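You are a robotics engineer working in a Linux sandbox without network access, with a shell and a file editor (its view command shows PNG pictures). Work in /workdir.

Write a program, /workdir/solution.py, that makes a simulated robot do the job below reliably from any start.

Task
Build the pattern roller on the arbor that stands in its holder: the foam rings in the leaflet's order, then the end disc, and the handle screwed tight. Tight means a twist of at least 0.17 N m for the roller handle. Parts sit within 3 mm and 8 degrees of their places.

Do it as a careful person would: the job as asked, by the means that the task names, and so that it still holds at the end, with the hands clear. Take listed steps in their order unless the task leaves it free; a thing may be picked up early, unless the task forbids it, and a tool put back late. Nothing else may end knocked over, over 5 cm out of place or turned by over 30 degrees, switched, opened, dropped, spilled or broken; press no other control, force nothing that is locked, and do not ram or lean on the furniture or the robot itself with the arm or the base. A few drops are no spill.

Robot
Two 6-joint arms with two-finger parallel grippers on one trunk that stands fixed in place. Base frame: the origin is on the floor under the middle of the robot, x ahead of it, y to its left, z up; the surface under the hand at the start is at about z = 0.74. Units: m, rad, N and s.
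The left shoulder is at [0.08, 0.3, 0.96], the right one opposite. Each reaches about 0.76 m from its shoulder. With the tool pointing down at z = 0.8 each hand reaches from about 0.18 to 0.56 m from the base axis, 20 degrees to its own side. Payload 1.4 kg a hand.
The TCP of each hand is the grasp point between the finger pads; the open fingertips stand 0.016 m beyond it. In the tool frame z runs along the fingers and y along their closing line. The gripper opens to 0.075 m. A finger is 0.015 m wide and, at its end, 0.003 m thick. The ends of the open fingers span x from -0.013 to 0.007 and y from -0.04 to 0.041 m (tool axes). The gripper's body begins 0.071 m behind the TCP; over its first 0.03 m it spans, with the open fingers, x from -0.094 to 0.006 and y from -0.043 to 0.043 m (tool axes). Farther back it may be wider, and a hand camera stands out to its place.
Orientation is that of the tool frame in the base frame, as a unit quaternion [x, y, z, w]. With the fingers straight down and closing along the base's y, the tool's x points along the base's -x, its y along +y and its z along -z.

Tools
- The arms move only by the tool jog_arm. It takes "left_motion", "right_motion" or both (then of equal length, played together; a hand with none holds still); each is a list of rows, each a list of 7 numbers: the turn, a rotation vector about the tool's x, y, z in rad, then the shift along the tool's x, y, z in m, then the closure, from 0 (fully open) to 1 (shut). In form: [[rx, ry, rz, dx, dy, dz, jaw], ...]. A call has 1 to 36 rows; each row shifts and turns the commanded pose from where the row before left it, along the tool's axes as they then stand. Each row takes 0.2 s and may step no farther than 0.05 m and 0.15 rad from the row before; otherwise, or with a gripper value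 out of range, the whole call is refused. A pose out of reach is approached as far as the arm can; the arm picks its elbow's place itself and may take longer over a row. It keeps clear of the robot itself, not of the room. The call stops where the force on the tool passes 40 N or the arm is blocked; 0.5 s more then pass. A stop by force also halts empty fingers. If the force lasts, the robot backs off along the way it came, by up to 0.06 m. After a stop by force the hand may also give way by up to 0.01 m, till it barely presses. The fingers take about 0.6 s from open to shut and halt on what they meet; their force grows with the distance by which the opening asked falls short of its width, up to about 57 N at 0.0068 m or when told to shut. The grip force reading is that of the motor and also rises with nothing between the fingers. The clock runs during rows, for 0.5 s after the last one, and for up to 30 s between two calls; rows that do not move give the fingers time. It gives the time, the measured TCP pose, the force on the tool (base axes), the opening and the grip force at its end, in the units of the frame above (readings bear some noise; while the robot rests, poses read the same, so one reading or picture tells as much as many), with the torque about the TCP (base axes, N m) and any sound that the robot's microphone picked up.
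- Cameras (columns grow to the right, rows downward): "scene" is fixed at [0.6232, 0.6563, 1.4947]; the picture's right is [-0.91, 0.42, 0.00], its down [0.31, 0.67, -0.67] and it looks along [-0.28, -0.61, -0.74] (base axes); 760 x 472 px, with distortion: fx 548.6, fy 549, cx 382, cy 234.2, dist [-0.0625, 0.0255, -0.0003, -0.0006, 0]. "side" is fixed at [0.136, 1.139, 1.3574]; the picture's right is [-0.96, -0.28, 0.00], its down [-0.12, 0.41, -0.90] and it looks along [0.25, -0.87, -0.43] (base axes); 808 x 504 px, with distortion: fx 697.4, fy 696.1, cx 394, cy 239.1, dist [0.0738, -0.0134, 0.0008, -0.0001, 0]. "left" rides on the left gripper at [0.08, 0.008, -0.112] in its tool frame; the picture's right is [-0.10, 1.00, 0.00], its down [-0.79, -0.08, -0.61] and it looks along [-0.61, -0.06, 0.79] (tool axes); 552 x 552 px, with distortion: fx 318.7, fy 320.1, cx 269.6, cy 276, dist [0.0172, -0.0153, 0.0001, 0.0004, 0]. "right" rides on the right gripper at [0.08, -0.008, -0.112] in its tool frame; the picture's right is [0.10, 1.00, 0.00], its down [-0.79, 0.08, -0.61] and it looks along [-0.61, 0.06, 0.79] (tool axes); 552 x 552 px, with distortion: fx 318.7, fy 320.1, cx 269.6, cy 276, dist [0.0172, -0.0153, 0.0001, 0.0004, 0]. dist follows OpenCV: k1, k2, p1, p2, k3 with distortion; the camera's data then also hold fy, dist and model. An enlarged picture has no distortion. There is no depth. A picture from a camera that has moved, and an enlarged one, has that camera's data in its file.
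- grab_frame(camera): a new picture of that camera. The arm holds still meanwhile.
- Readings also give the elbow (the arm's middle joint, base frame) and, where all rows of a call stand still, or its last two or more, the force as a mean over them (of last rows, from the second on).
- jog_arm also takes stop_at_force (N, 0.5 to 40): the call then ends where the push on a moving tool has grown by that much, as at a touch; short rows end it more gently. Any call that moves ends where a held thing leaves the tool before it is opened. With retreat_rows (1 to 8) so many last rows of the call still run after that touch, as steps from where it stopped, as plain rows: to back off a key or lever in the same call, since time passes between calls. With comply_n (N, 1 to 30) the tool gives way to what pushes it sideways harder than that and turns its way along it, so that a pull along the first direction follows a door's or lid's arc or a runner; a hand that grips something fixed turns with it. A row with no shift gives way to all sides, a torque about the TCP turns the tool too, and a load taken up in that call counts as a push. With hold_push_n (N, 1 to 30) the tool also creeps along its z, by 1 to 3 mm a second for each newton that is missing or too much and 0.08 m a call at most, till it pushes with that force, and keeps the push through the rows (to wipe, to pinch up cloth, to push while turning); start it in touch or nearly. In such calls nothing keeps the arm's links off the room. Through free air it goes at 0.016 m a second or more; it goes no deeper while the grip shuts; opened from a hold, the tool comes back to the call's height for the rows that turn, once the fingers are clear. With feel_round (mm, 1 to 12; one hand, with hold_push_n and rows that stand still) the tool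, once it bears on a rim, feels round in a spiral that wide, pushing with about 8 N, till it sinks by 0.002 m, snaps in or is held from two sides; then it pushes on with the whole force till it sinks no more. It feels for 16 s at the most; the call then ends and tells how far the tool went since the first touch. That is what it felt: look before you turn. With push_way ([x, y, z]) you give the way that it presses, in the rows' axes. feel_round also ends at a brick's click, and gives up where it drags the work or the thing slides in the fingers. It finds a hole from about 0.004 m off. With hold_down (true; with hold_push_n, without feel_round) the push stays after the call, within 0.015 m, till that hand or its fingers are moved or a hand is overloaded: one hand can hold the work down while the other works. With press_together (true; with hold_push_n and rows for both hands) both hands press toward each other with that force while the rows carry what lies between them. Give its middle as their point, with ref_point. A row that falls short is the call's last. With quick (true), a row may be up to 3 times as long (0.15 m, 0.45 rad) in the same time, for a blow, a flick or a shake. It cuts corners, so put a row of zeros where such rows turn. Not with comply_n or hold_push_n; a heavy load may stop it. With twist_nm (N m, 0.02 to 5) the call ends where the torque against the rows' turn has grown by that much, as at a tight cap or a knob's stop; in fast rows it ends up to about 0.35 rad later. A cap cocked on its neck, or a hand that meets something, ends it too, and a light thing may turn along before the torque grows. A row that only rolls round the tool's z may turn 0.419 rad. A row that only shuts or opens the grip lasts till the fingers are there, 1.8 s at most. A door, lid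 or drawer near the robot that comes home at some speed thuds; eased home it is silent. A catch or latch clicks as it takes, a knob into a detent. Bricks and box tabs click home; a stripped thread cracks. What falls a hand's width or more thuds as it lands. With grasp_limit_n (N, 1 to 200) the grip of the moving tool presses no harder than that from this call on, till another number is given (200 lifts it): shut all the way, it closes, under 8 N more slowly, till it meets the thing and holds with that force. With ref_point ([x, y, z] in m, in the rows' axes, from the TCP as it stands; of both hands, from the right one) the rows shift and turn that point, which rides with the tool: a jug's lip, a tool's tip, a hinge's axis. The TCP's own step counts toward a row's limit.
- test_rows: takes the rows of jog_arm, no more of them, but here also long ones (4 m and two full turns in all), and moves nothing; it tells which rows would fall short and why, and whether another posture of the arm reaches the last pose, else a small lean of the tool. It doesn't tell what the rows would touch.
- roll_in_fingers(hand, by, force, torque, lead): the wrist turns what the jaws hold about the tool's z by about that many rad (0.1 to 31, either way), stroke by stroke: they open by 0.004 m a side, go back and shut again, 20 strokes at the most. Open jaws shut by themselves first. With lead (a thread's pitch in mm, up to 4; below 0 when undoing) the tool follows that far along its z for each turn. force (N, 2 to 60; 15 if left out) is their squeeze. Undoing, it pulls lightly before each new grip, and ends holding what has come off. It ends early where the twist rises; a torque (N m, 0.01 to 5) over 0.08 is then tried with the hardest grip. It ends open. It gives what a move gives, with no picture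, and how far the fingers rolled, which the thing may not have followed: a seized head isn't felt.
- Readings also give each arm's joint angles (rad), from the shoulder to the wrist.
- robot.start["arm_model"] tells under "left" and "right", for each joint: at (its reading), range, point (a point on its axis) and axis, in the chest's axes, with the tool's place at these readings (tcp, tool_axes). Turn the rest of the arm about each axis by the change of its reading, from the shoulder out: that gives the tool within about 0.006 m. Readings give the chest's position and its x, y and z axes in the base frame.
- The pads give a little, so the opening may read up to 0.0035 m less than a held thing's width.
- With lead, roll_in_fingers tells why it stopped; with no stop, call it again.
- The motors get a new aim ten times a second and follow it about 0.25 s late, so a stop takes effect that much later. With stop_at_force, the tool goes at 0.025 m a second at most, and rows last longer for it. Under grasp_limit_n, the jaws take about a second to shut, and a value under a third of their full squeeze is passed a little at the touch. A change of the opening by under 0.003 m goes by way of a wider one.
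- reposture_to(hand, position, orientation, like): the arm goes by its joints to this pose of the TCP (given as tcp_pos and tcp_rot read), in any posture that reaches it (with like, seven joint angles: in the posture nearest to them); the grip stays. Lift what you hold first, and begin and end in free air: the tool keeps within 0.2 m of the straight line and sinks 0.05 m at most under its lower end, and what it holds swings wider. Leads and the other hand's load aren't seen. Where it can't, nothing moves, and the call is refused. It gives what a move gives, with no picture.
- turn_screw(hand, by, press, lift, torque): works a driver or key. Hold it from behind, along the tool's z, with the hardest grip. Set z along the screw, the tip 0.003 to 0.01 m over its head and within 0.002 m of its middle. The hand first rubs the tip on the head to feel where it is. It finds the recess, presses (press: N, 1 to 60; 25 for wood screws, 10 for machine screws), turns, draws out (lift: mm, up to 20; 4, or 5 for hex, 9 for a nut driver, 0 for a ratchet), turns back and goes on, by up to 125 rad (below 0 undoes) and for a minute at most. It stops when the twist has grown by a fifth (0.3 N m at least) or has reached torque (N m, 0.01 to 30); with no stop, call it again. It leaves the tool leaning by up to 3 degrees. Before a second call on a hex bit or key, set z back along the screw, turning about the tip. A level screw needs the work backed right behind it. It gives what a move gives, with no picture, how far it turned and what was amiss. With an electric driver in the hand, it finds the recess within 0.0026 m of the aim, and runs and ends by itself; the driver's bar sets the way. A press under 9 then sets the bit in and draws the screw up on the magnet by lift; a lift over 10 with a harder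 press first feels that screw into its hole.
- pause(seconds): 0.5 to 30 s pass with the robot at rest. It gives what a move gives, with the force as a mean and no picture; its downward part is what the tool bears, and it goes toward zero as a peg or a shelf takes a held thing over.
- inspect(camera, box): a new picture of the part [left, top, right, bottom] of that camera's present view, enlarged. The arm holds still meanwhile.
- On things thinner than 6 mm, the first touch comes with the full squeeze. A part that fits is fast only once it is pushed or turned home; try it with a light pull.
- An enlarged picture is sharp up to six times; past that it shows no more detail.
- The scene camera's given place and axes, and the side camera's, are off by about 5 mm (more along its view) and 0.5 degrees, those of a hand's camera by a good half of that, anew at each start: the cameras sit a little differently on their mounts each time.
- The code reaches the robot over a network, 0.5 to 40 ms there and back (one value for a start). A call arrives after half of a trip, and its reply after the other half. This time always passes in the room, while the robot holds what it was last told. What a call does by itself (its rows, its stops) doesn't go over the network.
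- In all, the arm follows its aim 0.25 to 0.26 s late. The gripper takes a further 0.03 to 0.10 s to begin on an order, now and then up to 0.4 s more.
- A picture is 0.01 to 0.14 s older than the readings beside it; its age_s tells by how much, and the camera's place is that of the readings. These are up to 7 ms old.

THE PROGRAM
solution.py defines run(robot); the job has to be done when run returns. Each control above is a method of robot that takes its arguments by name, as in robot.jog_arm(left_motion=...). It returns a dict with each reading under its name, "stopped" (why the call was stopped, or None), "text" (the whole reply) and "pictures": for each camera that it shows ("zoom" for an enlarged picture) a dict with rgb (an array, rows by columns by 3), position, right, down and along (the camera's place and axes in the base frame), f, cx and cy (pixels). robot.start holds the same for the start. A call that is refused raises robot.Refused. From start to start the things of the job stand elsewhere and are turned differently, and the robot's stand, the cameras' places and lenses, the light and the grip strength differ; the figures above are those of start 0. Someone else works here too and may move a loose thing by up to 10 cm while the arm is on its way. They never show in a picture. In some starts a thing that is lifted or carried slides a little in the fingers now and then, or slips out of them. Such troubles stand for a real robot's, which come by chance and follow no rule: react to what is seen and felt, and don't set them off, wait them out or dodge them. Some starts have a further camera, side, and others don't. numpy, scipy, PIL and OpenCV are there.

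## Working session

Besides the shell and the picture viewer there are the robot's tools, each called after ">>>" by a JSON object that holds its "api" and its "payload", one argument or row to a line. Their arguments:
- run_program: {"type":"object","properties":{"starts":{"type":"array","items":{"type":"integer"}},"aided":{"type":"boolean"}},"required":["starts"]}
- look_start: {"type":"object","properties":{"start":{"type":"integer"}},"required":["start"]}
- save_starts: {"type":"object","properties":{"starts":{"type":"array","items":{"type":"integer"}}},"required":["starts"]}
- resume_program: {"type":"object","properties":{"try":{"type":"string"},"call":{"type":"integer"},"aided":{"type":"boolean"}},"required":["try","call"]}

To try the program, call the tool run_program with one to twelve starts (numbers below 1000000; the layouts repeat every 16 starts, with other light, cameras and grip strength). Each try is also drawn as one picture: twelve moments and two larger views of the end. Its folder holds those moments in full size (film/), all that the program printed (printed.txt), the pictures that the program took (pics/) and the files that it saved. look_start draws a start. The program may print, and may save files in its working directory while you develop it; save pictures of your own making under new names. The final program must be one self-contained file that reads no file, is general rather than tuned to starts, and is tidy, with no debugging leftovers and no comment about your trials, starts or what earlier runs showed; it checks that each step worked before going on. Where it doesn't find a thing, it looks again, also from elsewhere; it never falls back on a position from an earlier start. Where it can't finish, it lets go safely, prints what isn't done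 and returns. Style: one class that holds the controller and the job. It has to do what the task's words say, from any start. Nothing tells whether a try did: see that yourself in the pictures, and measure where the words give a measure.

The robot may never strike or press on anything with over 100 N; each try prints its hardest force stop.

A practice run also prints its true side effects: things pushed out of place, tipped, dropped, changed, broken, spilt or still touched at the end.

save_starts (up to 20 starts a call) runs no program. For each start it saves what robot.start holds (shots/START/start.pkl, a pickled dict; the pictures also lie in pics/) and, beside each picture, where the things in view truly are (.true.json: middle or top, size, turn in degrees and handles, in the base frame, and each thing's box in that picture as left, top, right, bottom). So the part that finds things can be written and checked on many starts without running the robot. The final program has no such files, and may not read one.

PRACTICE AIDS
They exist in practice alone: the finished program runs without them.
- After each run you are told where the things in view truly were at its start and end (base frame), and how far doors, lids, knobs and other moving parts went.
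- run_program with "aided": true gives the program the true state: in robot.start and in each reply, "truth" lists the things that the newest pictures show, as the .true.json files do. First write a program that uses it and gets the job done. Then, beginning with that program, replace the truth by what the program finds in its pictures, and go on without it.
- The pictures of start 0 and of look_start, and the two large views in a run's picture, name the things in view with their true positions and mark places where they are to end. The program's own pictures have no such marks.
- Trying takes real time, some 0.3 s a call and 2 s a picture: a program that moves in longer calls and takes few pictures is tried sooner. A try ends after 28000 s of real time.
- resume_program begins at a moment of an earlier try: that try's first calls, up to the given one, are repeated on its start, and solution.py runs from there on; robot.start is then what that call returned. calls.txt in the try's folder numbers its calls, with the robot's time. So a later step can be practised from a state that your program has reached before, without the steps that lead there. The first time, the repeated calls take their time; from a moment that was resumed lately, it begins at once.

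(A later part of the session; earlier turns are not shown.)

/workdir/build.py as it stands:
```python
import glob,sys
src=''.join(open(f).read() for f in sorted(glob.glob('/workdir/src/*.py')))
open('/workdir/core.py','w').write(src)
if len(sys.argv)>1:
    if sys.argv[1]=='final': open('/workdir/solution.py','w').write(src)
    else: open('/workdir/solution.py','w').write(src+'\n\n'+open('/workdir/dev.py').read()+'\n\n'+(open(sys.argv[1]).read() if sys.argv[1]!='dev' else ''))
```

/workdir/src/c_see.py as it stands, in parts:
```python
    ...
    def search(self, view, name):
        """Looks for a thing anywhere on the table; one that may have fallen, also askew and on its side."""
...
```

>>> {"api": "run_program", "payload": {
  "starts": [96,97,98,99,100,101,102,103,104,105,106,107]
}}

```text
start 96: the program ran to its end; ended at 897 s after 359 calls; force stops 0; side effects: none; picture: runs/023_start96/film.png
truly, at the start (base frame, m): dotted ring middle [0.431, 0.355, 0.748], turned 107.0 degrees; ribbed ring middle [0.311, -0.186, 0.748], turned -170.0 degrees; diamond pattern ring middle [0.407, 0.217, 0.748], turned -142.0 degrees; striped ring middle [0.604, -0.129, 0.748], turned 175.0 degrees; diamond pattern ring middle [0.356, 0.06, 0.748], turned -165.0 degrees; ribbed ring middle [0.332, 0.307, 0.748], turned 166.0 degrees; dotted ring middle [0.522, -0.01, 0.748], turned 173.0 degrees; end disc middle [0.371, -0.04, 0.745], turned -26.0 degrees; roller handle middle [0.484, 0.155, 0.77], turned 119.0 degrees; ball castor middle [0.4, -0.31, 0.759], turned 90.0 degrees; ball castor middle [0.4, -0.254, 0.759], turned 90.0 degrees; ball castor middle [0.46, -0.282, 0.759], turned 90.0 degrees; ball castor middle [0.4, -0.366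, 0.759], turned 90.0 degrees; ball castor middle [0.46, -0.338, 0.759], turned 90.0 degrees; baren sole middle [0.45, -0.5, 0.784], turned -90.0 degrees; roller arbor middle [0.46, 0.1, 0.847], turned -90.0 degrees
truly, at the end (base frame, m): dotted ring middle [0.46, 0.1, 0.915], turned 85.0 degrees; ribbed ring middle [0.46, 0.1, 0.899], turned -94.0 degrees; diamond pattern ring middle [0.46, 0.1, 0.851], turned 178.0 degrees; striped ring middle [0.46, 0.099, 0.867], turned 178.0 degrees; diamond pattern ring middle [0.46, 0.1, 0.883], turned 177.0 degrees; ribbed ring middle [0.46, 0.1, 0.835], turned 179.0 degrees; dotted ring middle [0.46, 0.1, 0.819], turned 179.0 degrees; end disc middle [0.46, 0.099, 0.928], turned -14.0 degrees; roller handle middle [0.46, 0.1, 0.963], turned 179.0 degrees; ball castor middle [0.4, -0.366, 0.759], turned 90.0 degrees; baren sole middle [0.45, -0.5, 0.784], turned -90.0 degrees; ball castor middle [0.4, -0.31, 0.759], turned 90.0 degrees; ball castor middle [0.46, -0.338, 0.759], turned 90.0 degrees; ball castor middle [0.4, -0.254, 0.759], turned 90.0 degrees; ball castor middle [0.46, -0.282, 0.759], turned 90.0 degrees
The roller is built and its handle is tight.

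start 97: the program ran to its end; ended at 900 s after 366 calls; force stops 0; side effects: none; picture: runs/023_start97/film.png
truly, at the start (base frame, m): dotted ring middle [0.374, 0.075, 0.748], turned 83.0 degrees; ribbed ring middle [0.393, -0.055, 0.748], turned -120.0 degrees; diamond pattern ring middle [0.564, 0.139, 0.748], turned -59.0 degrees; striped ring middle [0.29, 0.297, 0.748], turned -145.0 degrees; diamond pattern ring middle [0.379, 0.271, 0.748], turned -161.0 degrees; ribbed ring middle [0.482, 0.288, 0.748], turned -5.0 degrees; dotted ring middle [0.358, 0.184, 0.748], turned 13.0 degrees; end disc middle [0.479, 0.406, 0.745], turned -172.0 degrees; roller handle middle [0.532, 0.223, 0.77], turned -50.0 degrees; ball castor middle [0.4, -0.316, 0.759], turned 90.0 degrees; ball castor middle [0.4, -0.26, 0.759], turned 90.0 degrees; ball castor middle [0.46, -0.288, 0.759], turned 90.0 degrees; ball castor middle [0.46, -0.232, 0.759], turned 90.0 degrees; ball castor middle [0.4, -0.204, 0.759], turned 90.0 degrees; baren sole middle [0.45, -0.45, 0.784], turned -90.0 degrees; roller arbor middle [0.46, 0.15, 0.847], turned -90.0 degrees
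truly, at the end (base frame, m): dotted ring middle [0.46, 0.15, 0.819], turned 90.0 degrees; ribbed ring middle [0.46, 0.15, 0.835], turned -90.0 degrees; diamond pattern ring middle [0.46, 0.15, 0.883], turned -3.0 degrees; striped ring middle [0.46, 0.151, 0.867], turned -92.0 degrees; diamond pattern ring middle [0.46, 0.15, 0.851], turned 180.0 degrees; ribbed ring middle [0.46, 0.15, 0.899], turned -4.0 degrees; dotted ring middle [0.46, 0.15, 0.915], turned 85.0 degrees; end disc middle [0.46, 0.151, 0.928], turned 146.0 degrees; roller handle middle [0.46, 0.15, 0.963], turned 15.0 degrees; baren sole middle [0.45, -0.45, 0.784], turned -90.0 degrees; ball castor middle [0.4, -0.316, 0.759], turned 90.0 degrees; bed rest middle [0.455, 0.49, 0.763], turned 0.0 degrees; red clamp block middle [0.455, 0.549, 0.751], turned -90.0 degrees; ball castor middle [0.4, -0.26, 0.759], turned 90.0 degrees; ball castor middle [0.46, -0.288, 0.759], turned 90.0 degrees; ball castor middle [0.4, -0.204, 0.759], turned 90.0 degrees
The roller is built and its handle is tight.

start 98: the program ran to its end; ended at 952 s after 363 calls; force stops 0; side effects: none; picture: runs/023_start98/film.png
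truly, at the start (base frame, m): dotted ring middle [0.6, -0.126, 0.748], turned -56.0 degrees; ribbed ring middle [0.496, -0.26, 0.748], turned 24.0 degrees; diamond pattern ring middle [0.373, 0.114, 0.748], turned -179.0 degrees; striped ring middle [0.46, -0.095, 0.748], turned -25.0 degrees; diamond pattern ring middle [0.589, -0.039, 0.748], turned -144.0 degrees; ribbed ring middle [0.393, 0.012, 0.748], turned -173.0 degrees; dotted ring middle [0.266, -0.091, 0.748], turned -81.0 degrees; end disc middle [0.342, -0.08, 0.745], turned -16.0 degrees; roller handle middle [0.495, -0.189, 0.77], turned -33.0 degrees; roller arbor middle [0.46, 0.0, 0.847], turned -90.0 degrees; ball castor middle [0.4, -0.354, 0.759], turned 90.0 degrees; ball castor middle [0.4, -0.41, 0.759], turned 90.0 degrees; ball castor middle [0.46, -0.382, 0.759], turned 90.0 degrees; ball castor middle [0.46, -0.438, 0.759], turned 90.0 degrees; ball castor middle [0.4, -0.466, 0.759], turned 90.0 degrees; bed rest middle [0.455, 0.34, 0.763], turned 0.0 degrees
truly, at the end (base frame, m): dotted ring middle [0.46, 0.0, 0.819], turned -90.0 degrees; ribbed ring middle [0.46, 0.0, 0.835], turned 0.0 degrees; diamond pattern ring middle [0.46, 0.0, 0.851], turned -180.0 degrees; striped ring middle [0.46, 0.0, 0.867], turned -90.0 degrees; diamond pattern ring middle [0.46, 0.0, 0.883], turned -90.0 degrees; ribbed ring middle [0.46, 0.0, 0.899], turned 178.0 degrees; dotted ring middle [0.46, 0.001, 0.915], turned -2.0 degrees; end disc middle [0.46, 0.001, 0.928], turned -31.0 degrees; roller handle middle [0.46, 0.0, 0.963], turned 18.0 degrees; white spacer block middle [0.455, 0.457, 0.762], turned -90.0 degrees; black saddle block middle [0.455, 0.515, 0.752], turned -90.0 degrees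; red clamp block middle [0.455, 0.399, 0.751], turned -90.0 degrees; bed rest middle [0.455, 0.34, 0.763], turned 0.0 degrees; hand wheel middle [0.553, 0.373, 0.774], turned -180.0 degrees; thumb nut middle [0.55, 0.453, 0.747], turned 90.0 degrees; thumb nut middle [0.55, 0.515, 0.747], turned 90.0 degrees
The roller is built and its handle is tight.

start 99: the program ran to its end; ended at 865 s after 355 calls; force stops 0; side effects: none; picture: runs/023_start99/film.png
truly, at the start (base frame, m): dotted ring middle [0.363, 0.109, 0.748], turned 106.0 degrees; ribbed ring middle [0.639, -0.015, 0.748], turned -41.0 degrees; diamond pattern ring middle [0.31, 0.396, 0.748], turned -7.0 degrees; striped ring middle [0.692, 0.084, 0.748], turned -58.0 degrees; diamond pattern ring middle [0.434, 0.08, 0.748], turned -6.0 degrees; ribbed ring middle [0.568, 0.223, 0.748], turned 162.0 degrees; dotted ring middle [0.485, 0.409, 0.748], turned 156.0 degrees; end disc middle [0.684, 0.268, 0.745], turned 103.0 degrees; roller handle middle [0.527, 0.016, 0.77], turned 137.0 degrees; ball castor middle [0.45, -0.316, 0.759], turned 90.0 degrees; ball castor middle [0.45, -0.26, 0.759], turned 90.0 degrees; ball castor middle [0.45, -0.204, 0.759], turned 90.0 degrees; ball castor middle [0.51, -0.288, 0.759], turned 90.0 degrees; ball castor middle [0.51, -0.232, 0.759], turned 90.0 degrees; baren sole middle [0.5, -0.45, 0.784], turned -90.0 degrees; roller arbor middle [0.51, 0.15, 0.847], turned -90.0 degrees
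truly, at the end (base frame, m): dotted ring middle [0.51, 0.15, 0.819], turned 87.0 degrees; ribbed ring middle [0.51, 0.149, 0.899], turned -3.0 degrees; diamond pattern ring middle [0.51, 0.15, 0.851], turned -91.0 degrees; striped ring middle [0.51, 0.15, 0.867], turned -91.0 degrees; diamond pattern ring middle [0.51, 0.149, 0.883], turned -3.0 degrees; ribbed ring middle [0.51, 0.15, 0.835], turned 87.0 degrees; dotted ring middle [0.51, 0.15, 0.915], turned 85.0 degrees; end disc middle [0.51, 0.15, 0.928], turned 76.0 degrees; roller handle middle [0.51, 0.15, 0.963], turned 132.0 degrees; baren sole middle [0.5, -0.45, 0.784], turned -90.0 degrees; bed rest middle [0.505, 0.49, 0.763], turned 0.0 degrees; ball castor middle [0.45, -0.316, 0.759], turned 90.0 degrees; red clamp block middle [0.505, 0.549, 0.751], turned -90.0 degrees; white spacer block middle [0.505, 0.607, 0.762], turned -90.0 degrees; ball castor middle [0.45, -0.26, 0.759], turned 90.0 degrees; ball castor middle [0.51, -0.288, 0.759], turned 90.0 degrees
The roller is built and its handle is tight.

start 100: the program ran to its end; ended at 826 s after 343 calls; force stops 0; side effects: none; picture: runs/023_start100/film.png
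truly, at the start (base frame, m): dotted ring middle [0.549, 0.361, 0.748], turned -112.0 degrees; ribbed ring middle [0.276, -0.171, 0.748], turned 163.0 degrees; diamond pattern ring middle [0.196, 0.212, 0.748], turned -44.0 degrees; striped ring middle [0.381, 0.048, 0.748], turned -137.0 degrees; diamond pattern ring middle [0.58, -0.177, 0.748], turned 94.0 degrees; ribbed ring middle [0.315, 0.324, 0.748], turned -39.0 degrees; dotted ring middle [0.292, 0.169, 0.748], turned -155.0 degrees; end disc middle [0.529, 0.236, 0.745], turned -48.0 degrees; roller handle middle [0.449, 0.045, 0.77], turned 20.0 degrees; ball castor middle [0.4, -0.31, 0.759], turned 90.0 degrees; ball castor middle [0.4, -0.254, 0.759], turned 90.0 degrees; ball castor middle [0.4, -0.366, 0.759], turned 90.0 degrees; ball castor middle [0.46, -0.282, 0.759], turned 90.0 degrees; ball castor middle [0.46, -0.338, 0.759], turned 90.0 degrees; baren sole middle [0.45, -0.5, 0.784], turned -90.0 degrees; roller arbor middle [0.46, 0.1, 0.847], turned -90.0 degrees
truly, at the end (base frame, m): dotted ring middle [0.46, 0.1, 0.819], turned -179.0 degrees; ribbed ring middle [0.46, 0.1, 0.835], turned -180.0 degrees; diamond pattern ring middle [0.461, 0.1, 0.883], turned -92.0 degrees; striped ring middle [0.46, 0.1, 0.867], turned 179.0 degrees; diamond pattern ring middle [0.461, 0.1, 0.851], turned -180.0 degrees; ribbed ring middle [0.46, 0.1, 0.899], turned -3.0 degrees; dotted ring middle [0.46, 0.1, 0.915], turned -95.0 degrees; end disc middle [0.46, 0.1, 0.928], turned -73.0 degrees; roller handle middle [0.46, 0.1, 0.963], turned -43.0 degrees; ball castor middle [0.4, -0.366, 0.759], turned 90.0 degrees; bed rest middle [0.455, 0.44, 0.763], turned 0.0 degrees; baren sole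 middle [0.45, -0.5, 0.784], turned -90.0 degrees; red clamp block middle [0.455, 0.499, 0.751], turned -90.0 degrees; white spacer block middle [0.455, 0.557, 0.762], turned -90.0 degrees; ball castor middle [0.4, -0.31, 0.759], turned 90.0 degrees; black saddle block middle [0.455, 0.615, 0.752], turned -90.0 degrees
The roller is built and its handle is tight.

start 101: the program ran to its end; ended at 863 s after 347 calls; force stops 0; side effects: none; picture: runs/023_start101/film.png
truly, at the start (base frame, m): dotted ring middle [0.369, -0.09, 0.748], turned 106.0 degrees; ribbed ring middle [0.533, 0.042, 0.748], turned -180.0 degrees; diamond pattern ring middle [0.471, 0.159, 0.748], turned -65.0 degrees; striped ring middle [0.574, -0.204, 0.748], turned 26.0 degrees; diamond pattern ring middle [0.241, -0.043, 0.748], turned -166.0 degrees; ribbed ring middle [0.392, 0.207, 0.748], turned 155.0 degrees; dotted ring middle [0.512, 0.268, 0.748], turned 152.0 degrees; end disc middle [0.485, -0.046, 0.745], turned 14.0 degrees; roller handle middle [0.552, -0.023, 0.77], turned -88.0 degrees; roller arbor middle [0.46, 0.05, 0.847], turned -90.0 degrees; ball castor middle [0.4, -0.304, 0.759], turned 90.0 degrees; bed rest middle [0.455, 0.39, 0.763], turned 0.0 degrees; ball castor middle [0.4, -0.36, 0.759], turned 90.0 degrees; ball castor middle [0.46, -0.332, 0.759], turned 90.0 degrees; red clamp block middle [0.455, 0.449, 0.751], turned -90.0 degrees; hand wheel middle [0.553, 0.423, 0.774], turned -180.0 degrees
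truly, at the end (base frame, m): dotted ring middle [0.46, 0.05, 0.819], turned 90.0 degrees; ribbed ring middle [0.46, 0.05, 0.899], turned 176.0 degrees; diamond pattern ring middle [0.46, 0.05, 0.851], turned 0.0 degrees; striped ring middle [0.461, 0.05, 0.867], turned 88.0 degrees; diamond pattern ring middle [0.46, 0.05, 0.883], turned 88.0 degrees; ribbed ring middle [0.46, 0.051, 0.835], turned -179.0 degrees; dotted ring middle [0.46, 0.05, 0.915], turned 85.0 degrees; end disc middle [0.461, 0.05, 0.928], turned -18.0 degrees; roller handle middle [0.46, 0.05, 0.963], turned -59.0 degrees; white spacer block middle [0.455, 0.507, 0.762], turned -90.0 degrees; red clamp block middle [0.455, 0.449, 0.751], turned -90.0 degrees; bed rest middle [0.455, 0.39, 0.763], turned 0.0 degrees; black saddle block middle [0.455, 0.565, 0.752], turned -90.0 degrees; hand wheel middle [0.553, 0.423, 0.774], turned -180.0 degrees; thumb nut middle [0.55, 0.503, 0.747], turned 90.0 degrees; thumb nut middle [0.55, 0.565, 0.747], turned 90.0 degrees
The roller is built and its handle is tight.

start 102: the program ran to its end; ended at 891 s after 371 calls; force stops 0; side effects: none; picture: runs/023_start102/film.png
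truly, at the start (base frame, m): dotted ring middle [0.257, -0.229, 0.748], turned -62.0 degrees; ribbed ring middle [0.584, -0.266, 0.748], turned 152.0 degrees; diamond pattern ring middle [0.564, 0.02, 0.748], turned 30.0 degrees; striped ring middle [0.602, -0.062, 0.748], turned -137.0 degrees; diamond pattern ring middle [0.263, -0.316, 0.748], turned 137.0 degrees; ribbed ring middle [0.245, 0.07, 0.748], turned 153.0 degrees; dotted ring middle [0.425, -0.175, 0.748], turned 150.0 degrees; end disc middle [0.363, -0.283, 0.745], turned 115.0 degrees; roller handle middle [0.355, -0.039, 0.77], turned -103.0 degrees; bed rest middle [0.455, 0.29, 0.763], turned 0.0 degrees; red clamp block middle [0.455, 0.349, 0.751], turned -90.0 degrees; ball castor middle [0.4, -0.404, 0.759], turned 90.0 degrees; white spacer block middle [0.455, 0.407, 0.762], turned -90.0 degrees; ball castor middle [0.4, -0.46, 0.759], turned 90.0 degrees; black saddle block middle [0.455, 0.465, 0.752], turned -90.0 degrees; hand wheel middle [0.553, 0.323, 0.774], turned -180.0 degrees
truly, at the end (base frame, m): dotted ring middle [0.46, -0.05, 0.915], turned -4.0 degrees; ribbed ring middle [0.46, -0.05, 0.835], turned -180.0 degrees; diamond pattern ring middle [0.46, -0.05, 0.851], turned 0.0 degrees; striped ring middle [0.46, -0.05, 0.867], turned -91.0 degrees; diamond pattern ring middle [0.46, -0.05, 0.883], turned -92.0 degrees; ribbed ring middle [0.46, -0.05, 0.899], turned -3.0 degrees; dotted ring middle [0.461, -0.049, 0.819], turned -180.0 degrees; end disc middle [0.46, -0.049, 0.928], turned 139.0 degrees; roller handle middle [0.46, -0.05, 0.963], turned -43.0 degrees; white spacer block middle [0.455, 0.407, 0.762], turned -90.0 degrees; black saddle block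 middle [0.455, 0.465, 0.752], turned -90.0 degrees; red clamp block middle [0.455, 0.349, 0.751], turned -90.0 degrees; bed rest middle [0.455, 0.29, 0.763], turned 0.0 degrees; thumb nut middle [0.55, 0.465, 0.747], turned 90.0 degrees; press base middle [0.53, 0.6, 0.801], turned -90.0 degrees; thumb nut middle [0.55, 0.403, 0.747], turned 90.0 degrees
The roller is built and its handle is tight.

start 103: the program ran to its end; ended at 959 s after 386 calls; force stops 0; side effects: none; picture: runs/023_start103/film.png
truly, at the start (base frame, m): dotted ring middle [0.478, -0.126, 0.748], turned 144.0 degrees; ribbed ring middle [0.584, -0.181, 0.748], turned -24.0 degrees; diamond pattern ring middle [0.583, 0.114, 0.748], turned 171.0 degrees; striped ring middle [0.564, -0.042, 0.748], turned 157.0 degrees; diamond pattern ring middle [0.477, -0.281, 0.748], turned 18.0 degrees; ribbed ring middle [0.53, 0.217, 0.748], turned -84.0 degrees; dotted ring middle [0.371, 0.141, 0.748], turned -66.0 degrees; end disc middle [0.344, -0.054, 0.745], turned -82.0 degrees; roller handle middle [0.318, -0.113, 0.77], turned 171.0 degrees; roller arbor middle [0.46, -0.05, 0.847], turned -90.0 degrees; ball castor middle [0.4, -0.404, 0.759], turned 90.0 degrees; bed rest middle [0.455, 0.29, 0.763], turned 0.0 degrees; ball castor middle [0.46, -0.432, 0.759], turned 90.0 degrees; ball castor middle [0.4, -0.46, 0.759], turned 90.0 degrees; red clamp block middle [0.455, 0.349, 0.751], turned -90.0 degrees; hand wheel middle [0.553, 0.323, 0.774], turned -180.0 degrees
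truly, at the end (base frame, m): dotted ring middle [0.46, -0.05, 0.915], turned 85.0 degrees; ribbed ring middle [0.46, -0.05, 0.899], turned -4.0 degrees; diamond pattern ring middle [0.46, -0.05, 0.883], turned 176.0 degrees; striped ring middle [0.46, -0.05, 0.867], turned 177.0 degrees; diamond pattern ring middle [0.46, -0.05, 0.851], turned 88.0 degrees; ribbed ring middle [0.46, -0.05, 0.835], turned 179.0 degrees; dotted ring middle [0.46, -0.05, 0.819], turned -91.0 degrees; end disc middle [0.46, -0.05, 0.928], turned -50.0 degrees; roller handle middle [0.46, -0.05, 0.963], turned 110.0 degrees; white spacer block middle [0.455, 0.407, 0.762], turned -90.0 degrees; black saddle block middle [0.455, 0.465, 0.752], turned -90.0 degrees; red clamp block middle [0.455, 0.349, 0.751], turned -90.0 degrees; bed rest middle [0.455, 0.29, 0.763], turned 0.0 degrees; thumb nut middle [0.55, 0.465, 0.747], turned 90.0 degrees; thumb nut middle [0.55, 0.403, 0.747], turned 90.0 degrees; press base middle [0.53, 0.6, 0.801], turned -90.0 degrees
The roller is built and its handle is tight.

start 104: the program ran to its end; ended at 955 s after 379 calls; force stops 0; side effects: none; picture: runs/023_start104/film.png
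truly, at the start (base frame, m): dotted ring middle [0.486, 0.309, 0.748], turned 8.0 degrees; ribbed ring middle [0.496, 0.179, 0.748], turned -111.0 degrees; diamond pattern ring middle [0.376, 0.029, 0.748], turned -76.0 degrees; striped ring middle [0.621, -0.085, 0.748], turned 74.0 degrees; diamond pattern ring middle [0.342, 0.152, 0.748], turned -34.0 degrees; ribbed ring middle [0.396, 0.285, 0.748], turned 36.0 degrees; dotted ring middle [0.495, -0.106, 0.748], turned -21.0 degrees; end disc middle [0.36, -0.161, 0.745], turned 15.0 degrees; roller handle middle [0.631, 0.002, 0.77], turned -118.0 degrees; ball castor middle [0.45, -0.304, 0.759], turned 90.0 degrees; ball castor middle [0.45, -0.36, 0.759], turned 90.0 degrees; ball castor middle [0.51, -0.332, 0.759], turned 90.0 degrees; ball castor middle [0.45, -0.416, 0.759], turned 90.0 degrees; ball castor middle [0.51, -0.388, 0.759], turned 90.0 degrees; baren sole middle [0.5, -0.55, 0.784], turned -90.0 degrees; roller arbor middle [0.51, 0.05, 0.847], turned -90.0 degrees
truly, at the end (base frame, m): dotted ring middle [0.51, 0.05, 0.915], turned -6.0 degrees; ribbed ring middle [0.51, 0.05, 0.835], turned -90.0 degrees; diamond pattern ring middle [0.511, 0.05, 0.851], turned -90.0 degrees; striped ring middle [0.51, 0.05, 0.867], turned 88.0 degrees; diamond pattern ring middle [0.51, 0.05, 0.883], turned -3.0 degrees; ribbed ring middle [0.51, 0.05, 0.899], turned 86.0 degrees; dotted ring middle [0.51, 0.05, 0.819], turned 0.0 degrees; end disc middle [0.51, 0.05, 0.928], turned 40.0 degrees; roller handle middle [0.51, 0.05, 0.963], turned -112.0 degrees; ball castor middle [0.45, -0.416, 0.759], turned 90.0 degrees; ball castor middle [0.45, -0.36, 0.759], turned 90.0 degrees; baren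 sole middle [0.5, -0.55, 0.784], turned -90.0 degrees; ball castor middle [0.45, -0.304, 0.759], turned 90.0 degrees; ball castor middle [0.51, -0.388, 0.759], turned 90.0 degrees; ball castor middle [0.51, -0.332, 0.759], turned 90.0 degrees; white spacer block middle [0.505, 0.507, 0.762], turned -90.0 degrees
The roller is built and its handle is tight.

start 105: the program ran to its end; ended at 915 s after 393 calls; force stops 0; side effects: none; picture: runs/023_start105/film.png
truly, at the start (base frame, m): dotted ring middle [0.539, 0.149, 0.748], turned 5.0 degrees; ribbed ring middle [0.599, 0.067, 0.748], turned 12.0 degrees; diamond pattern ring middle [0.59, 0.244, 0.748], turned -106.0 degrees; striped ring middle [0.584, -0.024, 0.748], turned 41.0 degrees; diamond pattern ring middle [0.484, -0.194, 0.748], turned -83.0 degrees; ribbed ring middle [0.368, 0.267, 0.748], turned 106.0 degrees; dotted ring middle [0.444, -0.027, 0.748], turned -13.0 degrees; end disc middle [0.706, -0.145, 0.745], turned -54.0 degrees; roller handle middle [0.401, -0.145, 0.77], turned 119.0 degrees; roller arbor middle [0.51, 0.05, 0.847], turned -90.0 degrees; ball castor middle [0.45, -0.416, 0.759], turned 90.0 degrees; ball castor middle [0.45, -0.36, 0.759], turned 90.0 degrees; ball castor middle [0.45, -0.304, 0.759], turned 90.0 degrees; baren sole middle [0.5, -0.55, 0.784], turned -90.0 degrees; ball castor middle [0.51, -0.388, 0.759], turned 90.0 degrees; ball castor middle [0.51, -0.332, 0.759], turned 90.0 degrees
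truly, at the end (base frame, m): dotted ring middle [0.51, 0.05, 0.915], turned 84.0 degrees; ribbed ring middle [0.51, 0.05, 0.899], turned -5.0 degrees; diamond pattern ring middle [0.51, 0.05, 0.851], turned -91.0 degrees; striped ring middle [0.51, 0.05, 0.867], turned -2.0 degrees; diamond pattern ring middle [0.51, 0.05, 0.883], turned -3.0 degrees; ribbed ring middle [0.51, 0.05, 0.835], turned 89.0 degrees; dotted ring middle [0.51, 0.05, 0.819], turned -91.0 degrees; end disc middle [0.51, 0.05, 0.928], turned -39.0 degrees; roller handle middle [0.51, 0.05, 0.963], turned 107.0 degrees; ball castor middle [0.45, -0.416, 0.759], turned 90.0 degrees; ball castor middle [0.45, -0.36, 0.759], turned 90.0 degrees; baren sole middle [0.5, -0.55, 0.784], turned -90.0 degrees; ball castor middle [0.45, -0.304, 0.759], turned 90.0 degrees; ball castor middle [0.51, -0.388, 0.759], turned 90.0 degrees; ball castor middle [0.51, -0.332, 0.759], turned 90.0 degrees
The roller is built and its handle is tight.

start 106: the program ran to its end; ended at 875 s after 345 calls; force stops 0; side effects: none; picture: runs/023_start106/film.png
truly, at the start (base frame, m): dotted ring middle [0.53, 0.284, 0.748], turned 120.0 degrees; ribbed ring middle [0.45, 0.231, 0.748], turned 70.0 degrees; diamond pattern ring middle [0.619, 0.195, 0.748], turned 163.0 degrees; striped ring middle [0.637, -0.126, 0.748], turned 84.0 degrees; diamond pattern ring middle [0.364, 0.05, 0.748], turned 165.0 degrees; ribbed ring middle [0.266, 0.189, 0.748], turned 89.0 degrees; dotted ring middle [0.609, 0.076, 0.748], turned 20.0 degrees; end disc middle [0.291, 0.061, 0.745], turned 50.0 degrees; roller handle middle [0.409, -0.049, 0.77], turned -95.0 degrees; ball castor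 middle [0.4, -0.31, 0.759], turned 90.0 degrees; ball castor middle [0.4, -0.254, 0.759], turned 90.0 degrees; ball castor middle [0.46, -0.282, 0.759], turned 90.0 degrees; ball castor middle [0.4, -0.366, 0.759], turned 90.0 degrees; ball castor middle [0.46, -0.338, 0.759], turned 90.0 degrees; baren sole middle [0.45, -0.5, 0.784], turned -90.0 degrees; roller arbor middle [0.46, 0.1, 0.847], turned -90.0 degrees
truly, at the end (base frame, m): dotted ring middle [0.46, 0.1, 0.819], turned 90.0 degrees; ribbed ring middle [0.46, 0.101, 0.835], turned 90.0 degrees; diamond pattern ring middle [0.46, 0.101, 0.851], turned 180.0 degrees; striped ring middle [0.46, 0.1, 0.867], turned 90.0 degrees; diamond pattern ring middle [0.46, 0.101, 0.883], turned 179.0 degrees; ribbed ring middle [0.46, 0.1, 0.899], turned 177.0 degrees; dotted ring middle [0.46, 0.1, 0.915], turned -5.0 degrees; end disc middle [0.46, 0.1, 0.928], turned 71.0 degrees; roller handle middle [0.46, 0.1, 0.963], turned -44.0 degrees; ball castor middle [0.4, -0.366, 0.759], turned 90.0 degrees; baren sole middle [0.45, -0.5, 0.784], turned -90.0 degrees; ball castor middle [0.4, -0.31, 0.759], turned 90.0 degrees; ball castor middle [0.46, -0.338, 0.759], turned 90.0 degrees; ball castor middle [0.4, -0.254, 0.759], turned 90.0 degrees; ball castor middle [0.46, -0.282, 0.759], turned 90.0 degrees; white spacer block middle [0.455, 0.557, 0.762], turned -90.0 degrees
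The roller is built and its handle is tight.

start 107: the program ran to its end; ended at 931 s after 375 calls; force stops 0; side effects: none; picture: runs/023_start107/film.png
truly, at the start (base frame, m): dotted ring middle [0.482, 0.044, 0.748], turned -137.0 degrees; ribbed ring middle [0.39, 0.169, 0.748], turned -156.0 degrees; diamond pattern ring middle [0.498, 0.295, 0.748], turned -129.0 degrees; striped ring middle [0.598, -0.051, 0.748], turned 125.0 degrees; diamond pattern ring middle [0.586, 0.293, 0.748], turned 121.0 degrees; ribbed ring middle [0.54, 0.415, 0.748], turned 167.0 degrees; dotted ring middle [0.385, 0.403, 0.748], turned 105.0 degrees; end disc middle [0.385, 0.015, 0.745], turned -64.0 degrees; roller handle middle [0.569, 0.071, 0.77], turned -18.0 degrees; ball castor middle [0.45, -0.316, 0.759], turned 90.0 degrees; ball castor middle [0.45, -0.26, 0.759], turned 90.0 degrees; ball castor middle [0.45, -0.204, 0.759], turned 90.0 degrees; ball castor middle [0.51, -0.288, 0.759], turned 90.0 degrees; ball castor middle [0.51, -0.232, 0.759], turned 90.0 degrees; baren sole middle [0.5, -0.45, 0.784], turned -90.0 degrees; roller arbor middle [0.51, 0.15, 0.847], turned -90.0 degrees
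truly, at the end (base frame, m): dotted ring middle [0.51, 0.15, 0.915], turned -95.0 degrees; ribbed ring middle [0.51, 0.15, 0.835], turned 179.0 degrees; diamond pattern ring middle [0.51, 0.149, 0.883], turned 177.0 degrees; striped ring middle [0.51, 0.15, 0.867], turned 88.0 degrees; diamond pattern ring middle [0.509, 0.149, 0.851], turned 89.0 degrees; ribbed ring middle [0.51, 0.15, 0.899], turned 86.0 degrees; dotted ring middle [0.51, 0.15, 0.819], turned 91.0 degrees; end disc middle [0.509, 0.15, 0.928], turned -45.0 degrees; roller handle middle [0.51, 0.15, 0.963], turned -59.0 degrees; baren sole middle [0.5, -0.45, 0.784], turned -90.0 degrees; bed rest middle [0.505, 0.49, 0.763], turned 0.0 degrees; ball castor middle [0.45, -0.316, 0.759], turned 90.0 degrees; red clamp block middle [0.505, 0.549, 0.751], turned -90.0 degrees; white spacer block middle [0.505, 0.607, 0.762], turned -90.0 degrees; ball castor middle [0.45, -0.26, 0.759], turned 90.0 degrees; black saddle block middle [0.505, 0.665, 0.752], turned -90.0 degrees
The roller is built and its handle is tight.
```

```bash
cd /workdir && cp solution.py tmp/final_023.py && ls runs/023_start96 runs/023_start96/film | head -40; tail -25 runs/023_start96/calls.txt | cut -c1-260; cat runs/023_start96/printed.txt
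```

```text
runs/023_start96:
calls.txt
film
film.png
pics
printed.txt
solution.py

runs/023_start96/film:
00_0s.png
01_48s.png
02_69s.png
03_116s.png
04_157s.png
05_208s.png
06_266s.png
07_341s.png
08_426s.png
09_590s.png
10_738s.png
11_897s.png
335 839.8 s jog_arm
336 842.3 s jog_arm
337 844.9 s jog_arm
338 847.4 s jog_arm
339 849.8 s jog_arm
340 852.1 s jog_arm
341 854.5 s jog_arm
342 856.8 s jog_arm
343 859.0 s jog_arm
344 860.3 s jog_arm
345 866.7 s jog_arm
346 866.7 s inspect
347 868.8 s jog_arm
348 870.9 s jog_arm
349 873.0 s jog_arm
350 875.2 s jog_arm
351 877.3 s jog_arm
352 878.7 s jog_arm
353 878.7 s inspect
354 880.2 s jog_arm
355 884.6 s jog_arm
356 887.3 s jog_arm
357 889.6 s jog_arm
358 896.2 s jog_arm
359 897.0 s reposture_to
The roller is built and its handle is tight.
```

View /workdir/runs/023_start103/film.png

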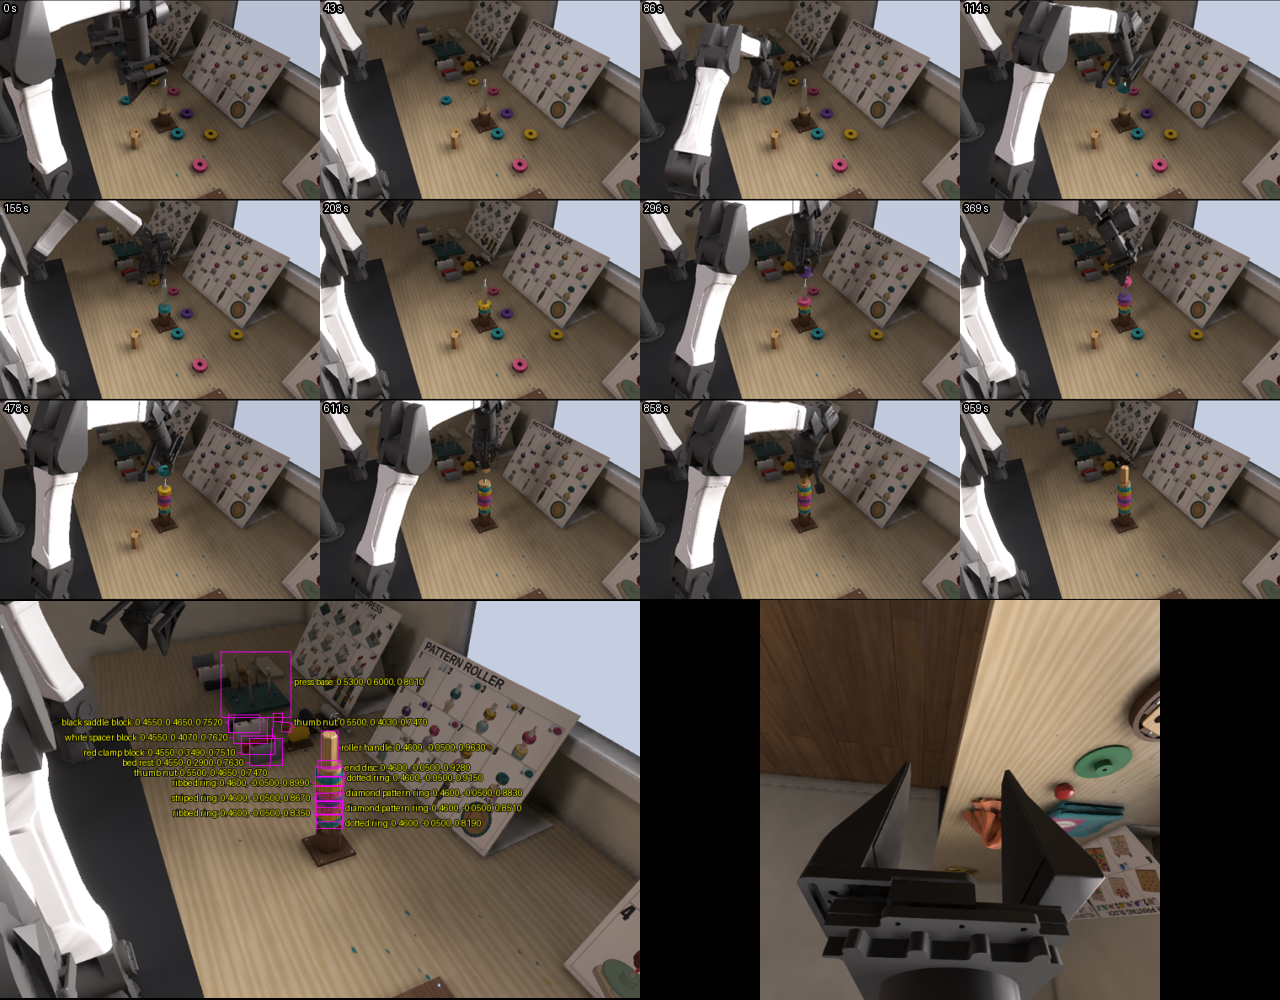

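```bash
cd /workdir && for s in 76 77 78 79 83 84 87 89 92 93 94 95; do echo "== $s"; grep -a "STROKE \|GAP" runs/022_start$s/log.txt | python3 -c "
import sys,re
o=[]
for l in sys.stdin:
    m=re.search(r'STROKE (\S+) -> (\S+) (\S+)',l)
    o.append(f'{int(m[2])-int(m[1])}:{float(m[3]):.2f}' if m else '|'+l.split('GAP ')[1].split()[0]+'|')
print(' '.join(o[-34:]))"; done; cat t_tw.py | head -30; ls runs | sed 's/_start.*//' | uniq -c | tail -12
```

```text
== 76
-9:0.05 -9:0.05 -13:-0.01 -10:0.00 |0.38| -12:0.07 -11:0.03 -12:0.07 -11:0.04 -12:0.10 -9:0.06 -10:0.02 -10:-0.01 -12:0.03 -14:0.07 -7:0.06 |-0.03| -12:0.06 -12:0.07 -11:0.09 -11:0.02 -11:0.03 -11:0.03 -14:0.12 -9:0.10 -9:0.23 -3:0.21 -3:0.21 -3:0.22 -3:0.24 -3:0.28 -3:0.31 4:0.00 |-0.30|
== 77
-15:0.05 |0.50| -14:0.05 -13:0.06 -13:0.05 -13:0.00 -9:0.02 |0.32| -14:0.01 -14:0.06 -13:0.02 -13:0.02 -6:-0.02 |0.10| -14:0.06 -12:0.05 -13:0.07 -11:0.04 -11:0.02 |-0.08| -11:0.05 -14:0.06 -12:0.01 -12:0.05 -10:0.11 |-0.17| -10:0.07 -10:0.15 -7:0.16 -8:0.28 -2:0.34 -3:0.34 4:-0.02 |-0.22|
== 78
|2.25| -121:0.02 |1.80| -121:0.04 |1.43| -120:0.00 |1.00| -121:0.01 |0.56| -13:-0.01 -14:0.07 -11:0.04 -11:0.00 -10:-0.01 -13:0.03 -13:0.01 -13:0.03 -14:-0.01 -8:0.02 |0.15| -13:0.02 -14:0.05 -12:0.10 -9:0.01 -9:0.02 -10:0.01 -13:0.09 -10:0.07 -9:0.15 -6:0.19 -4:0.31 -3:0.31 4:0.00 |-0.12|
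== 79
-12:-0.01 -14:0.05 -12:0.03 -13:-0.02 -12:0.02 -2:0.04 |0.25| -13:0.00 -13:0.02 -13:0.01 -15:0.01 -14:0.01 -15:0.06 -11:0.05 -12:-0.01 -13:-0.04 |-0.18| -12:0.00 -14:-0.01 -14:0.08 -11:0.03 -11:0.00 -10:0.09 -10:0.08 -10:0.07 -10:0.21 -2:0.23 -3:0.20 -3:0.26 -3:0.26 -2:0.35 -3:0.35 4:0.01 |-0.27|
== 83
|2.65| -120:0.03 |2.18| -120:0.08 |1.76| -120:-0.02 |1.36| -121:0.00 |0.95| -120:0.01 |0.52| -14:0.06 -12:0.03 -12:0.00 -12:0.01 -14:0.00 -14:0.02 -15:0.02 -14:-0.02 -13:0.00 |0.07| -14:0.04 -13:-0.03 -12:0.03 -13:0.02 -13:0.03 -13:0.02 -13:0.11 -8:0.11 -9:0.14 -6:0.26 -3:0.27 4:0.00 |-0.18|
== 84
-120:0.01 |2.22| -120:0.01 |1.80| -120:0.02 |1.39| -120:-0.01 |0.97| -120:0.03 |0.54| -13:0.06 -12:0.02 -11:0.01 -12:0.04 -12:0.03 -13:0.02 -13:-0.01 -13:-0.01 -13:0.03 -8:-0.01 |0.14| -13:0.00 -13:0.04 -13:0.02 -13:0.02 -12:0.02 -14:0.06 -11:0.13 -8:0.14 -6:0.25 -3:0.28 -2:0.32 4:-0.05 |-0.10|
== 87
-121:0.02 |1.37| -120:0.01 |0.96| -120:0.05 |0.52| -12:0.04 -13:0.01 -13:0.00 -13:0.01 -14:0.01 -14:0.02 -15:0.01 -14:0.00 -12:0.03 |0.12| -13:0.04 -13:0.05 -12:0.05 -12:0.01 -12:0.00 -12:0.08 -10:0.03 -11:0.05 -10:0.11 -8:0.14 -7:0.19 |-0.05| -4:0.20 -4:0.22 -2:0.27 -3:0.31 4:-0.05 |-0.06|
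== 89
-13:0.03 -12:0.03 -13:0.03 -14:-0.04 -14:0.03 -4:0.02 |0.35| -13:0.02 -14:0.02 -14:-0.02 -15:0.06 -12:0.02 -12:0.07 -11:-0.02 -12:0.00 -11:0.02 -6:0.05 |-0.10| -12:0.05 -13:0.08 -11:0.03 -11:0.00 -10:0.06 -13:0.04 -11:0.05 -12:0.03 -13:0.09 -10:0.12 -4:0.11 |-0.31| -8:0.30 -2:0.30 4:0.03 |-0.19|
== 92
-121:-0.03 |1.32| -120:0.02 |0.91| -120:0.04 |0.50| -13:0.02 -12:0.00 -13:-0.02 -14:0.02 -14:-0.03 -13:-0.05 -14:0.04 -13:-0.01 -12:0.02 -2:0.02 |0.09| -14:0.02 -13:0.06 -12:-0.01 -11:0.07 -11:0.10 -9:0.01 -9:0.05 -9:0.05 -13:0.07 -10:0.06 -9:0.15 |-0.08| -6:0.17 -5:0.31 -3:0.32 5:-0.01 |-0.06|
== 93
-11:0.05 |0.45| -13:0.02 -14:0.05 -14:0.05 -14:0.01 -6:0.05 |0.23| -13:0.07 -13:0.06 -12:0.08 -13:-0.02 -9:0.04 |-0.00| -12:0.06 -13:0.00 -13:0.03 -13:0.04 -9:0.00 |-0.22| -14:0.06 -13:0.05 -13:0.08 -12:0.07 -8:0.14 |-0.28| -8:0.07 -9:0.11 -8:0.16 -7:0.23 -4:0.31 -3:0.36 4:0.02 |-0.33|
== 94
-120:-0.02 |1.80| -121:0.07 |1.41| -121:0.04 |0.99| -120:0.04 |0.56| -12:0.02 -14:0.03 -14:0.01 -14:-0.02 -14:0.01 -15:0.02 -14:0.01 -14:0.04 -10:0.03 |0.14| -13:0.00 -13:0.00 -14:0.07 -12:0.02 -11:0.05 -11:0.03 -13:0.17 -6:0.16 -5:0.20 -4:0.24 -3:0.23 -2:0.26 -3:0.33 -3:0.32 4:-0.03 |-0.26|
== 95
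|1.30| -121:0.02 |0.91| -121:0.00 |0.49| -13:0.03 -13:0.02 -14:0.09 -10:0.04 -11:0.03 -10:0.02 -13:0.03 -13:0.09 -11:0.02 -10:0.02 |0.05| -10:0.00 -14:0.02 -15:0.07 -11:0.08 -11:0.01 -11:0.05 -10:0.07 -12:0.02 -11:0.09 -11:0.19 -4:0.23 |-0.18| -2:0.15 -3:0.19 -2:0.29 -3:0.34 4:-0.01 |-0.12|
from rp import *
run=int(sys.argv[1]); N=int(sys.argv[2])
for st in map(int,sys.argv[3:]):
    R=replies((run,st)); print('==',st); last=None
    L=open(rundir((run,st))+'/log.txt').read(); import re
    z=int(re.findall(r'\[(\d+)\] STROKE',L)[-1])
    for n in range(z-N,z+5):
        if n not in R: break
        _,name,k,r=R[n]
        if name!='jog_arm': continue
        h=[x for x in HANDS if x+'_motion' in k][0]; T=r['truth']
        a=[t for t in T if 'arbor' in t['name']]; rings=sorted([t for t in T if 'ring' in t['name']],key=lambda t:t['centre'][2])
        g=lambda s:[t['yaw'] for t in T if s in t['name']]
        print(n,r[h+'_ft_torque'][2],'w',r[h+'_gripper_width'],'arbor',[(t['yaw'],t['tilt']) for t in a],'rings',[int(wrap(t['yaw']-(a[0]['yaw'] if a else 0),90)) for t in rings],'disc',g('end disc'),'handle',g('roller handle'))
     12 019
     10 021
     12 022
     12 023
```

```bash
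cd /workdir && python3 build.py x5.py && df -h /workdir | tail -1 && cat summ.py ol lg
```

```text
/dev/vda        252G  6.3G   75G   8% /
import sys,glob,re,os
for d in sorted(glob.glob(f'/workdir/runs/{int(sys.argv[1]):03d}_*'),key=lambda d:int(d.split('start')[1])):
    L=open(d+'/log.txt').read()
    parts=re.split(r'\[\d+\] >> fetch ',L)[1:]
    print(os.path.basename(d),(re.findall(r'\[\d+\] END.*',L) or ['-'])[0],'| lineups',' '.join(f"{p[:3]}{p.count('>> line_up')}"+'d'*p.count('>> set_down')+'p'*(p.count('>> pick')-1)+'h'*p.count('>> hunt') for p in parts))
    if len(sys.argv)>2:
        for l in re.findall(r'STROKE .*',L)[-2:]: print('     ',l[:150])
#!/bin/bash
# ol run start [from] : outline
awk -F'[][]' -v a=${3:-0} -v b=${4:-99999} '$2>=a && $2<=b' /workdir/runs/$(printf %03d $1)_start$2/log.txt | grep -E '>>|!!|TEXT|DROPS|NOW|SLID|REFUSED|Error' | grep -v -E '>> (park|vantage|bring|line_up|mount|survey|anchor)|!! (fetch|bring|line_up|free_hands) (the|a|test|some)|!! .* test drop' | sed -E 's/  +/ /g; s/ t=.*//; s/name=//; s/hand=//; s/grasp=//' | cut -c1-${W:-130}
#!/bin/bash
# lg run start from to [exclude]
awk -F'[][]' -v a=$3 -v b=$4 '$2>=a && $2<=b' /workdir/runs/$(printf %03d $1)_start$2/log.txt | grep -v -E "${5:-moved}" | sed -E 's/  +/ /g; s/ t=.*//' | cut -c1-150
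```

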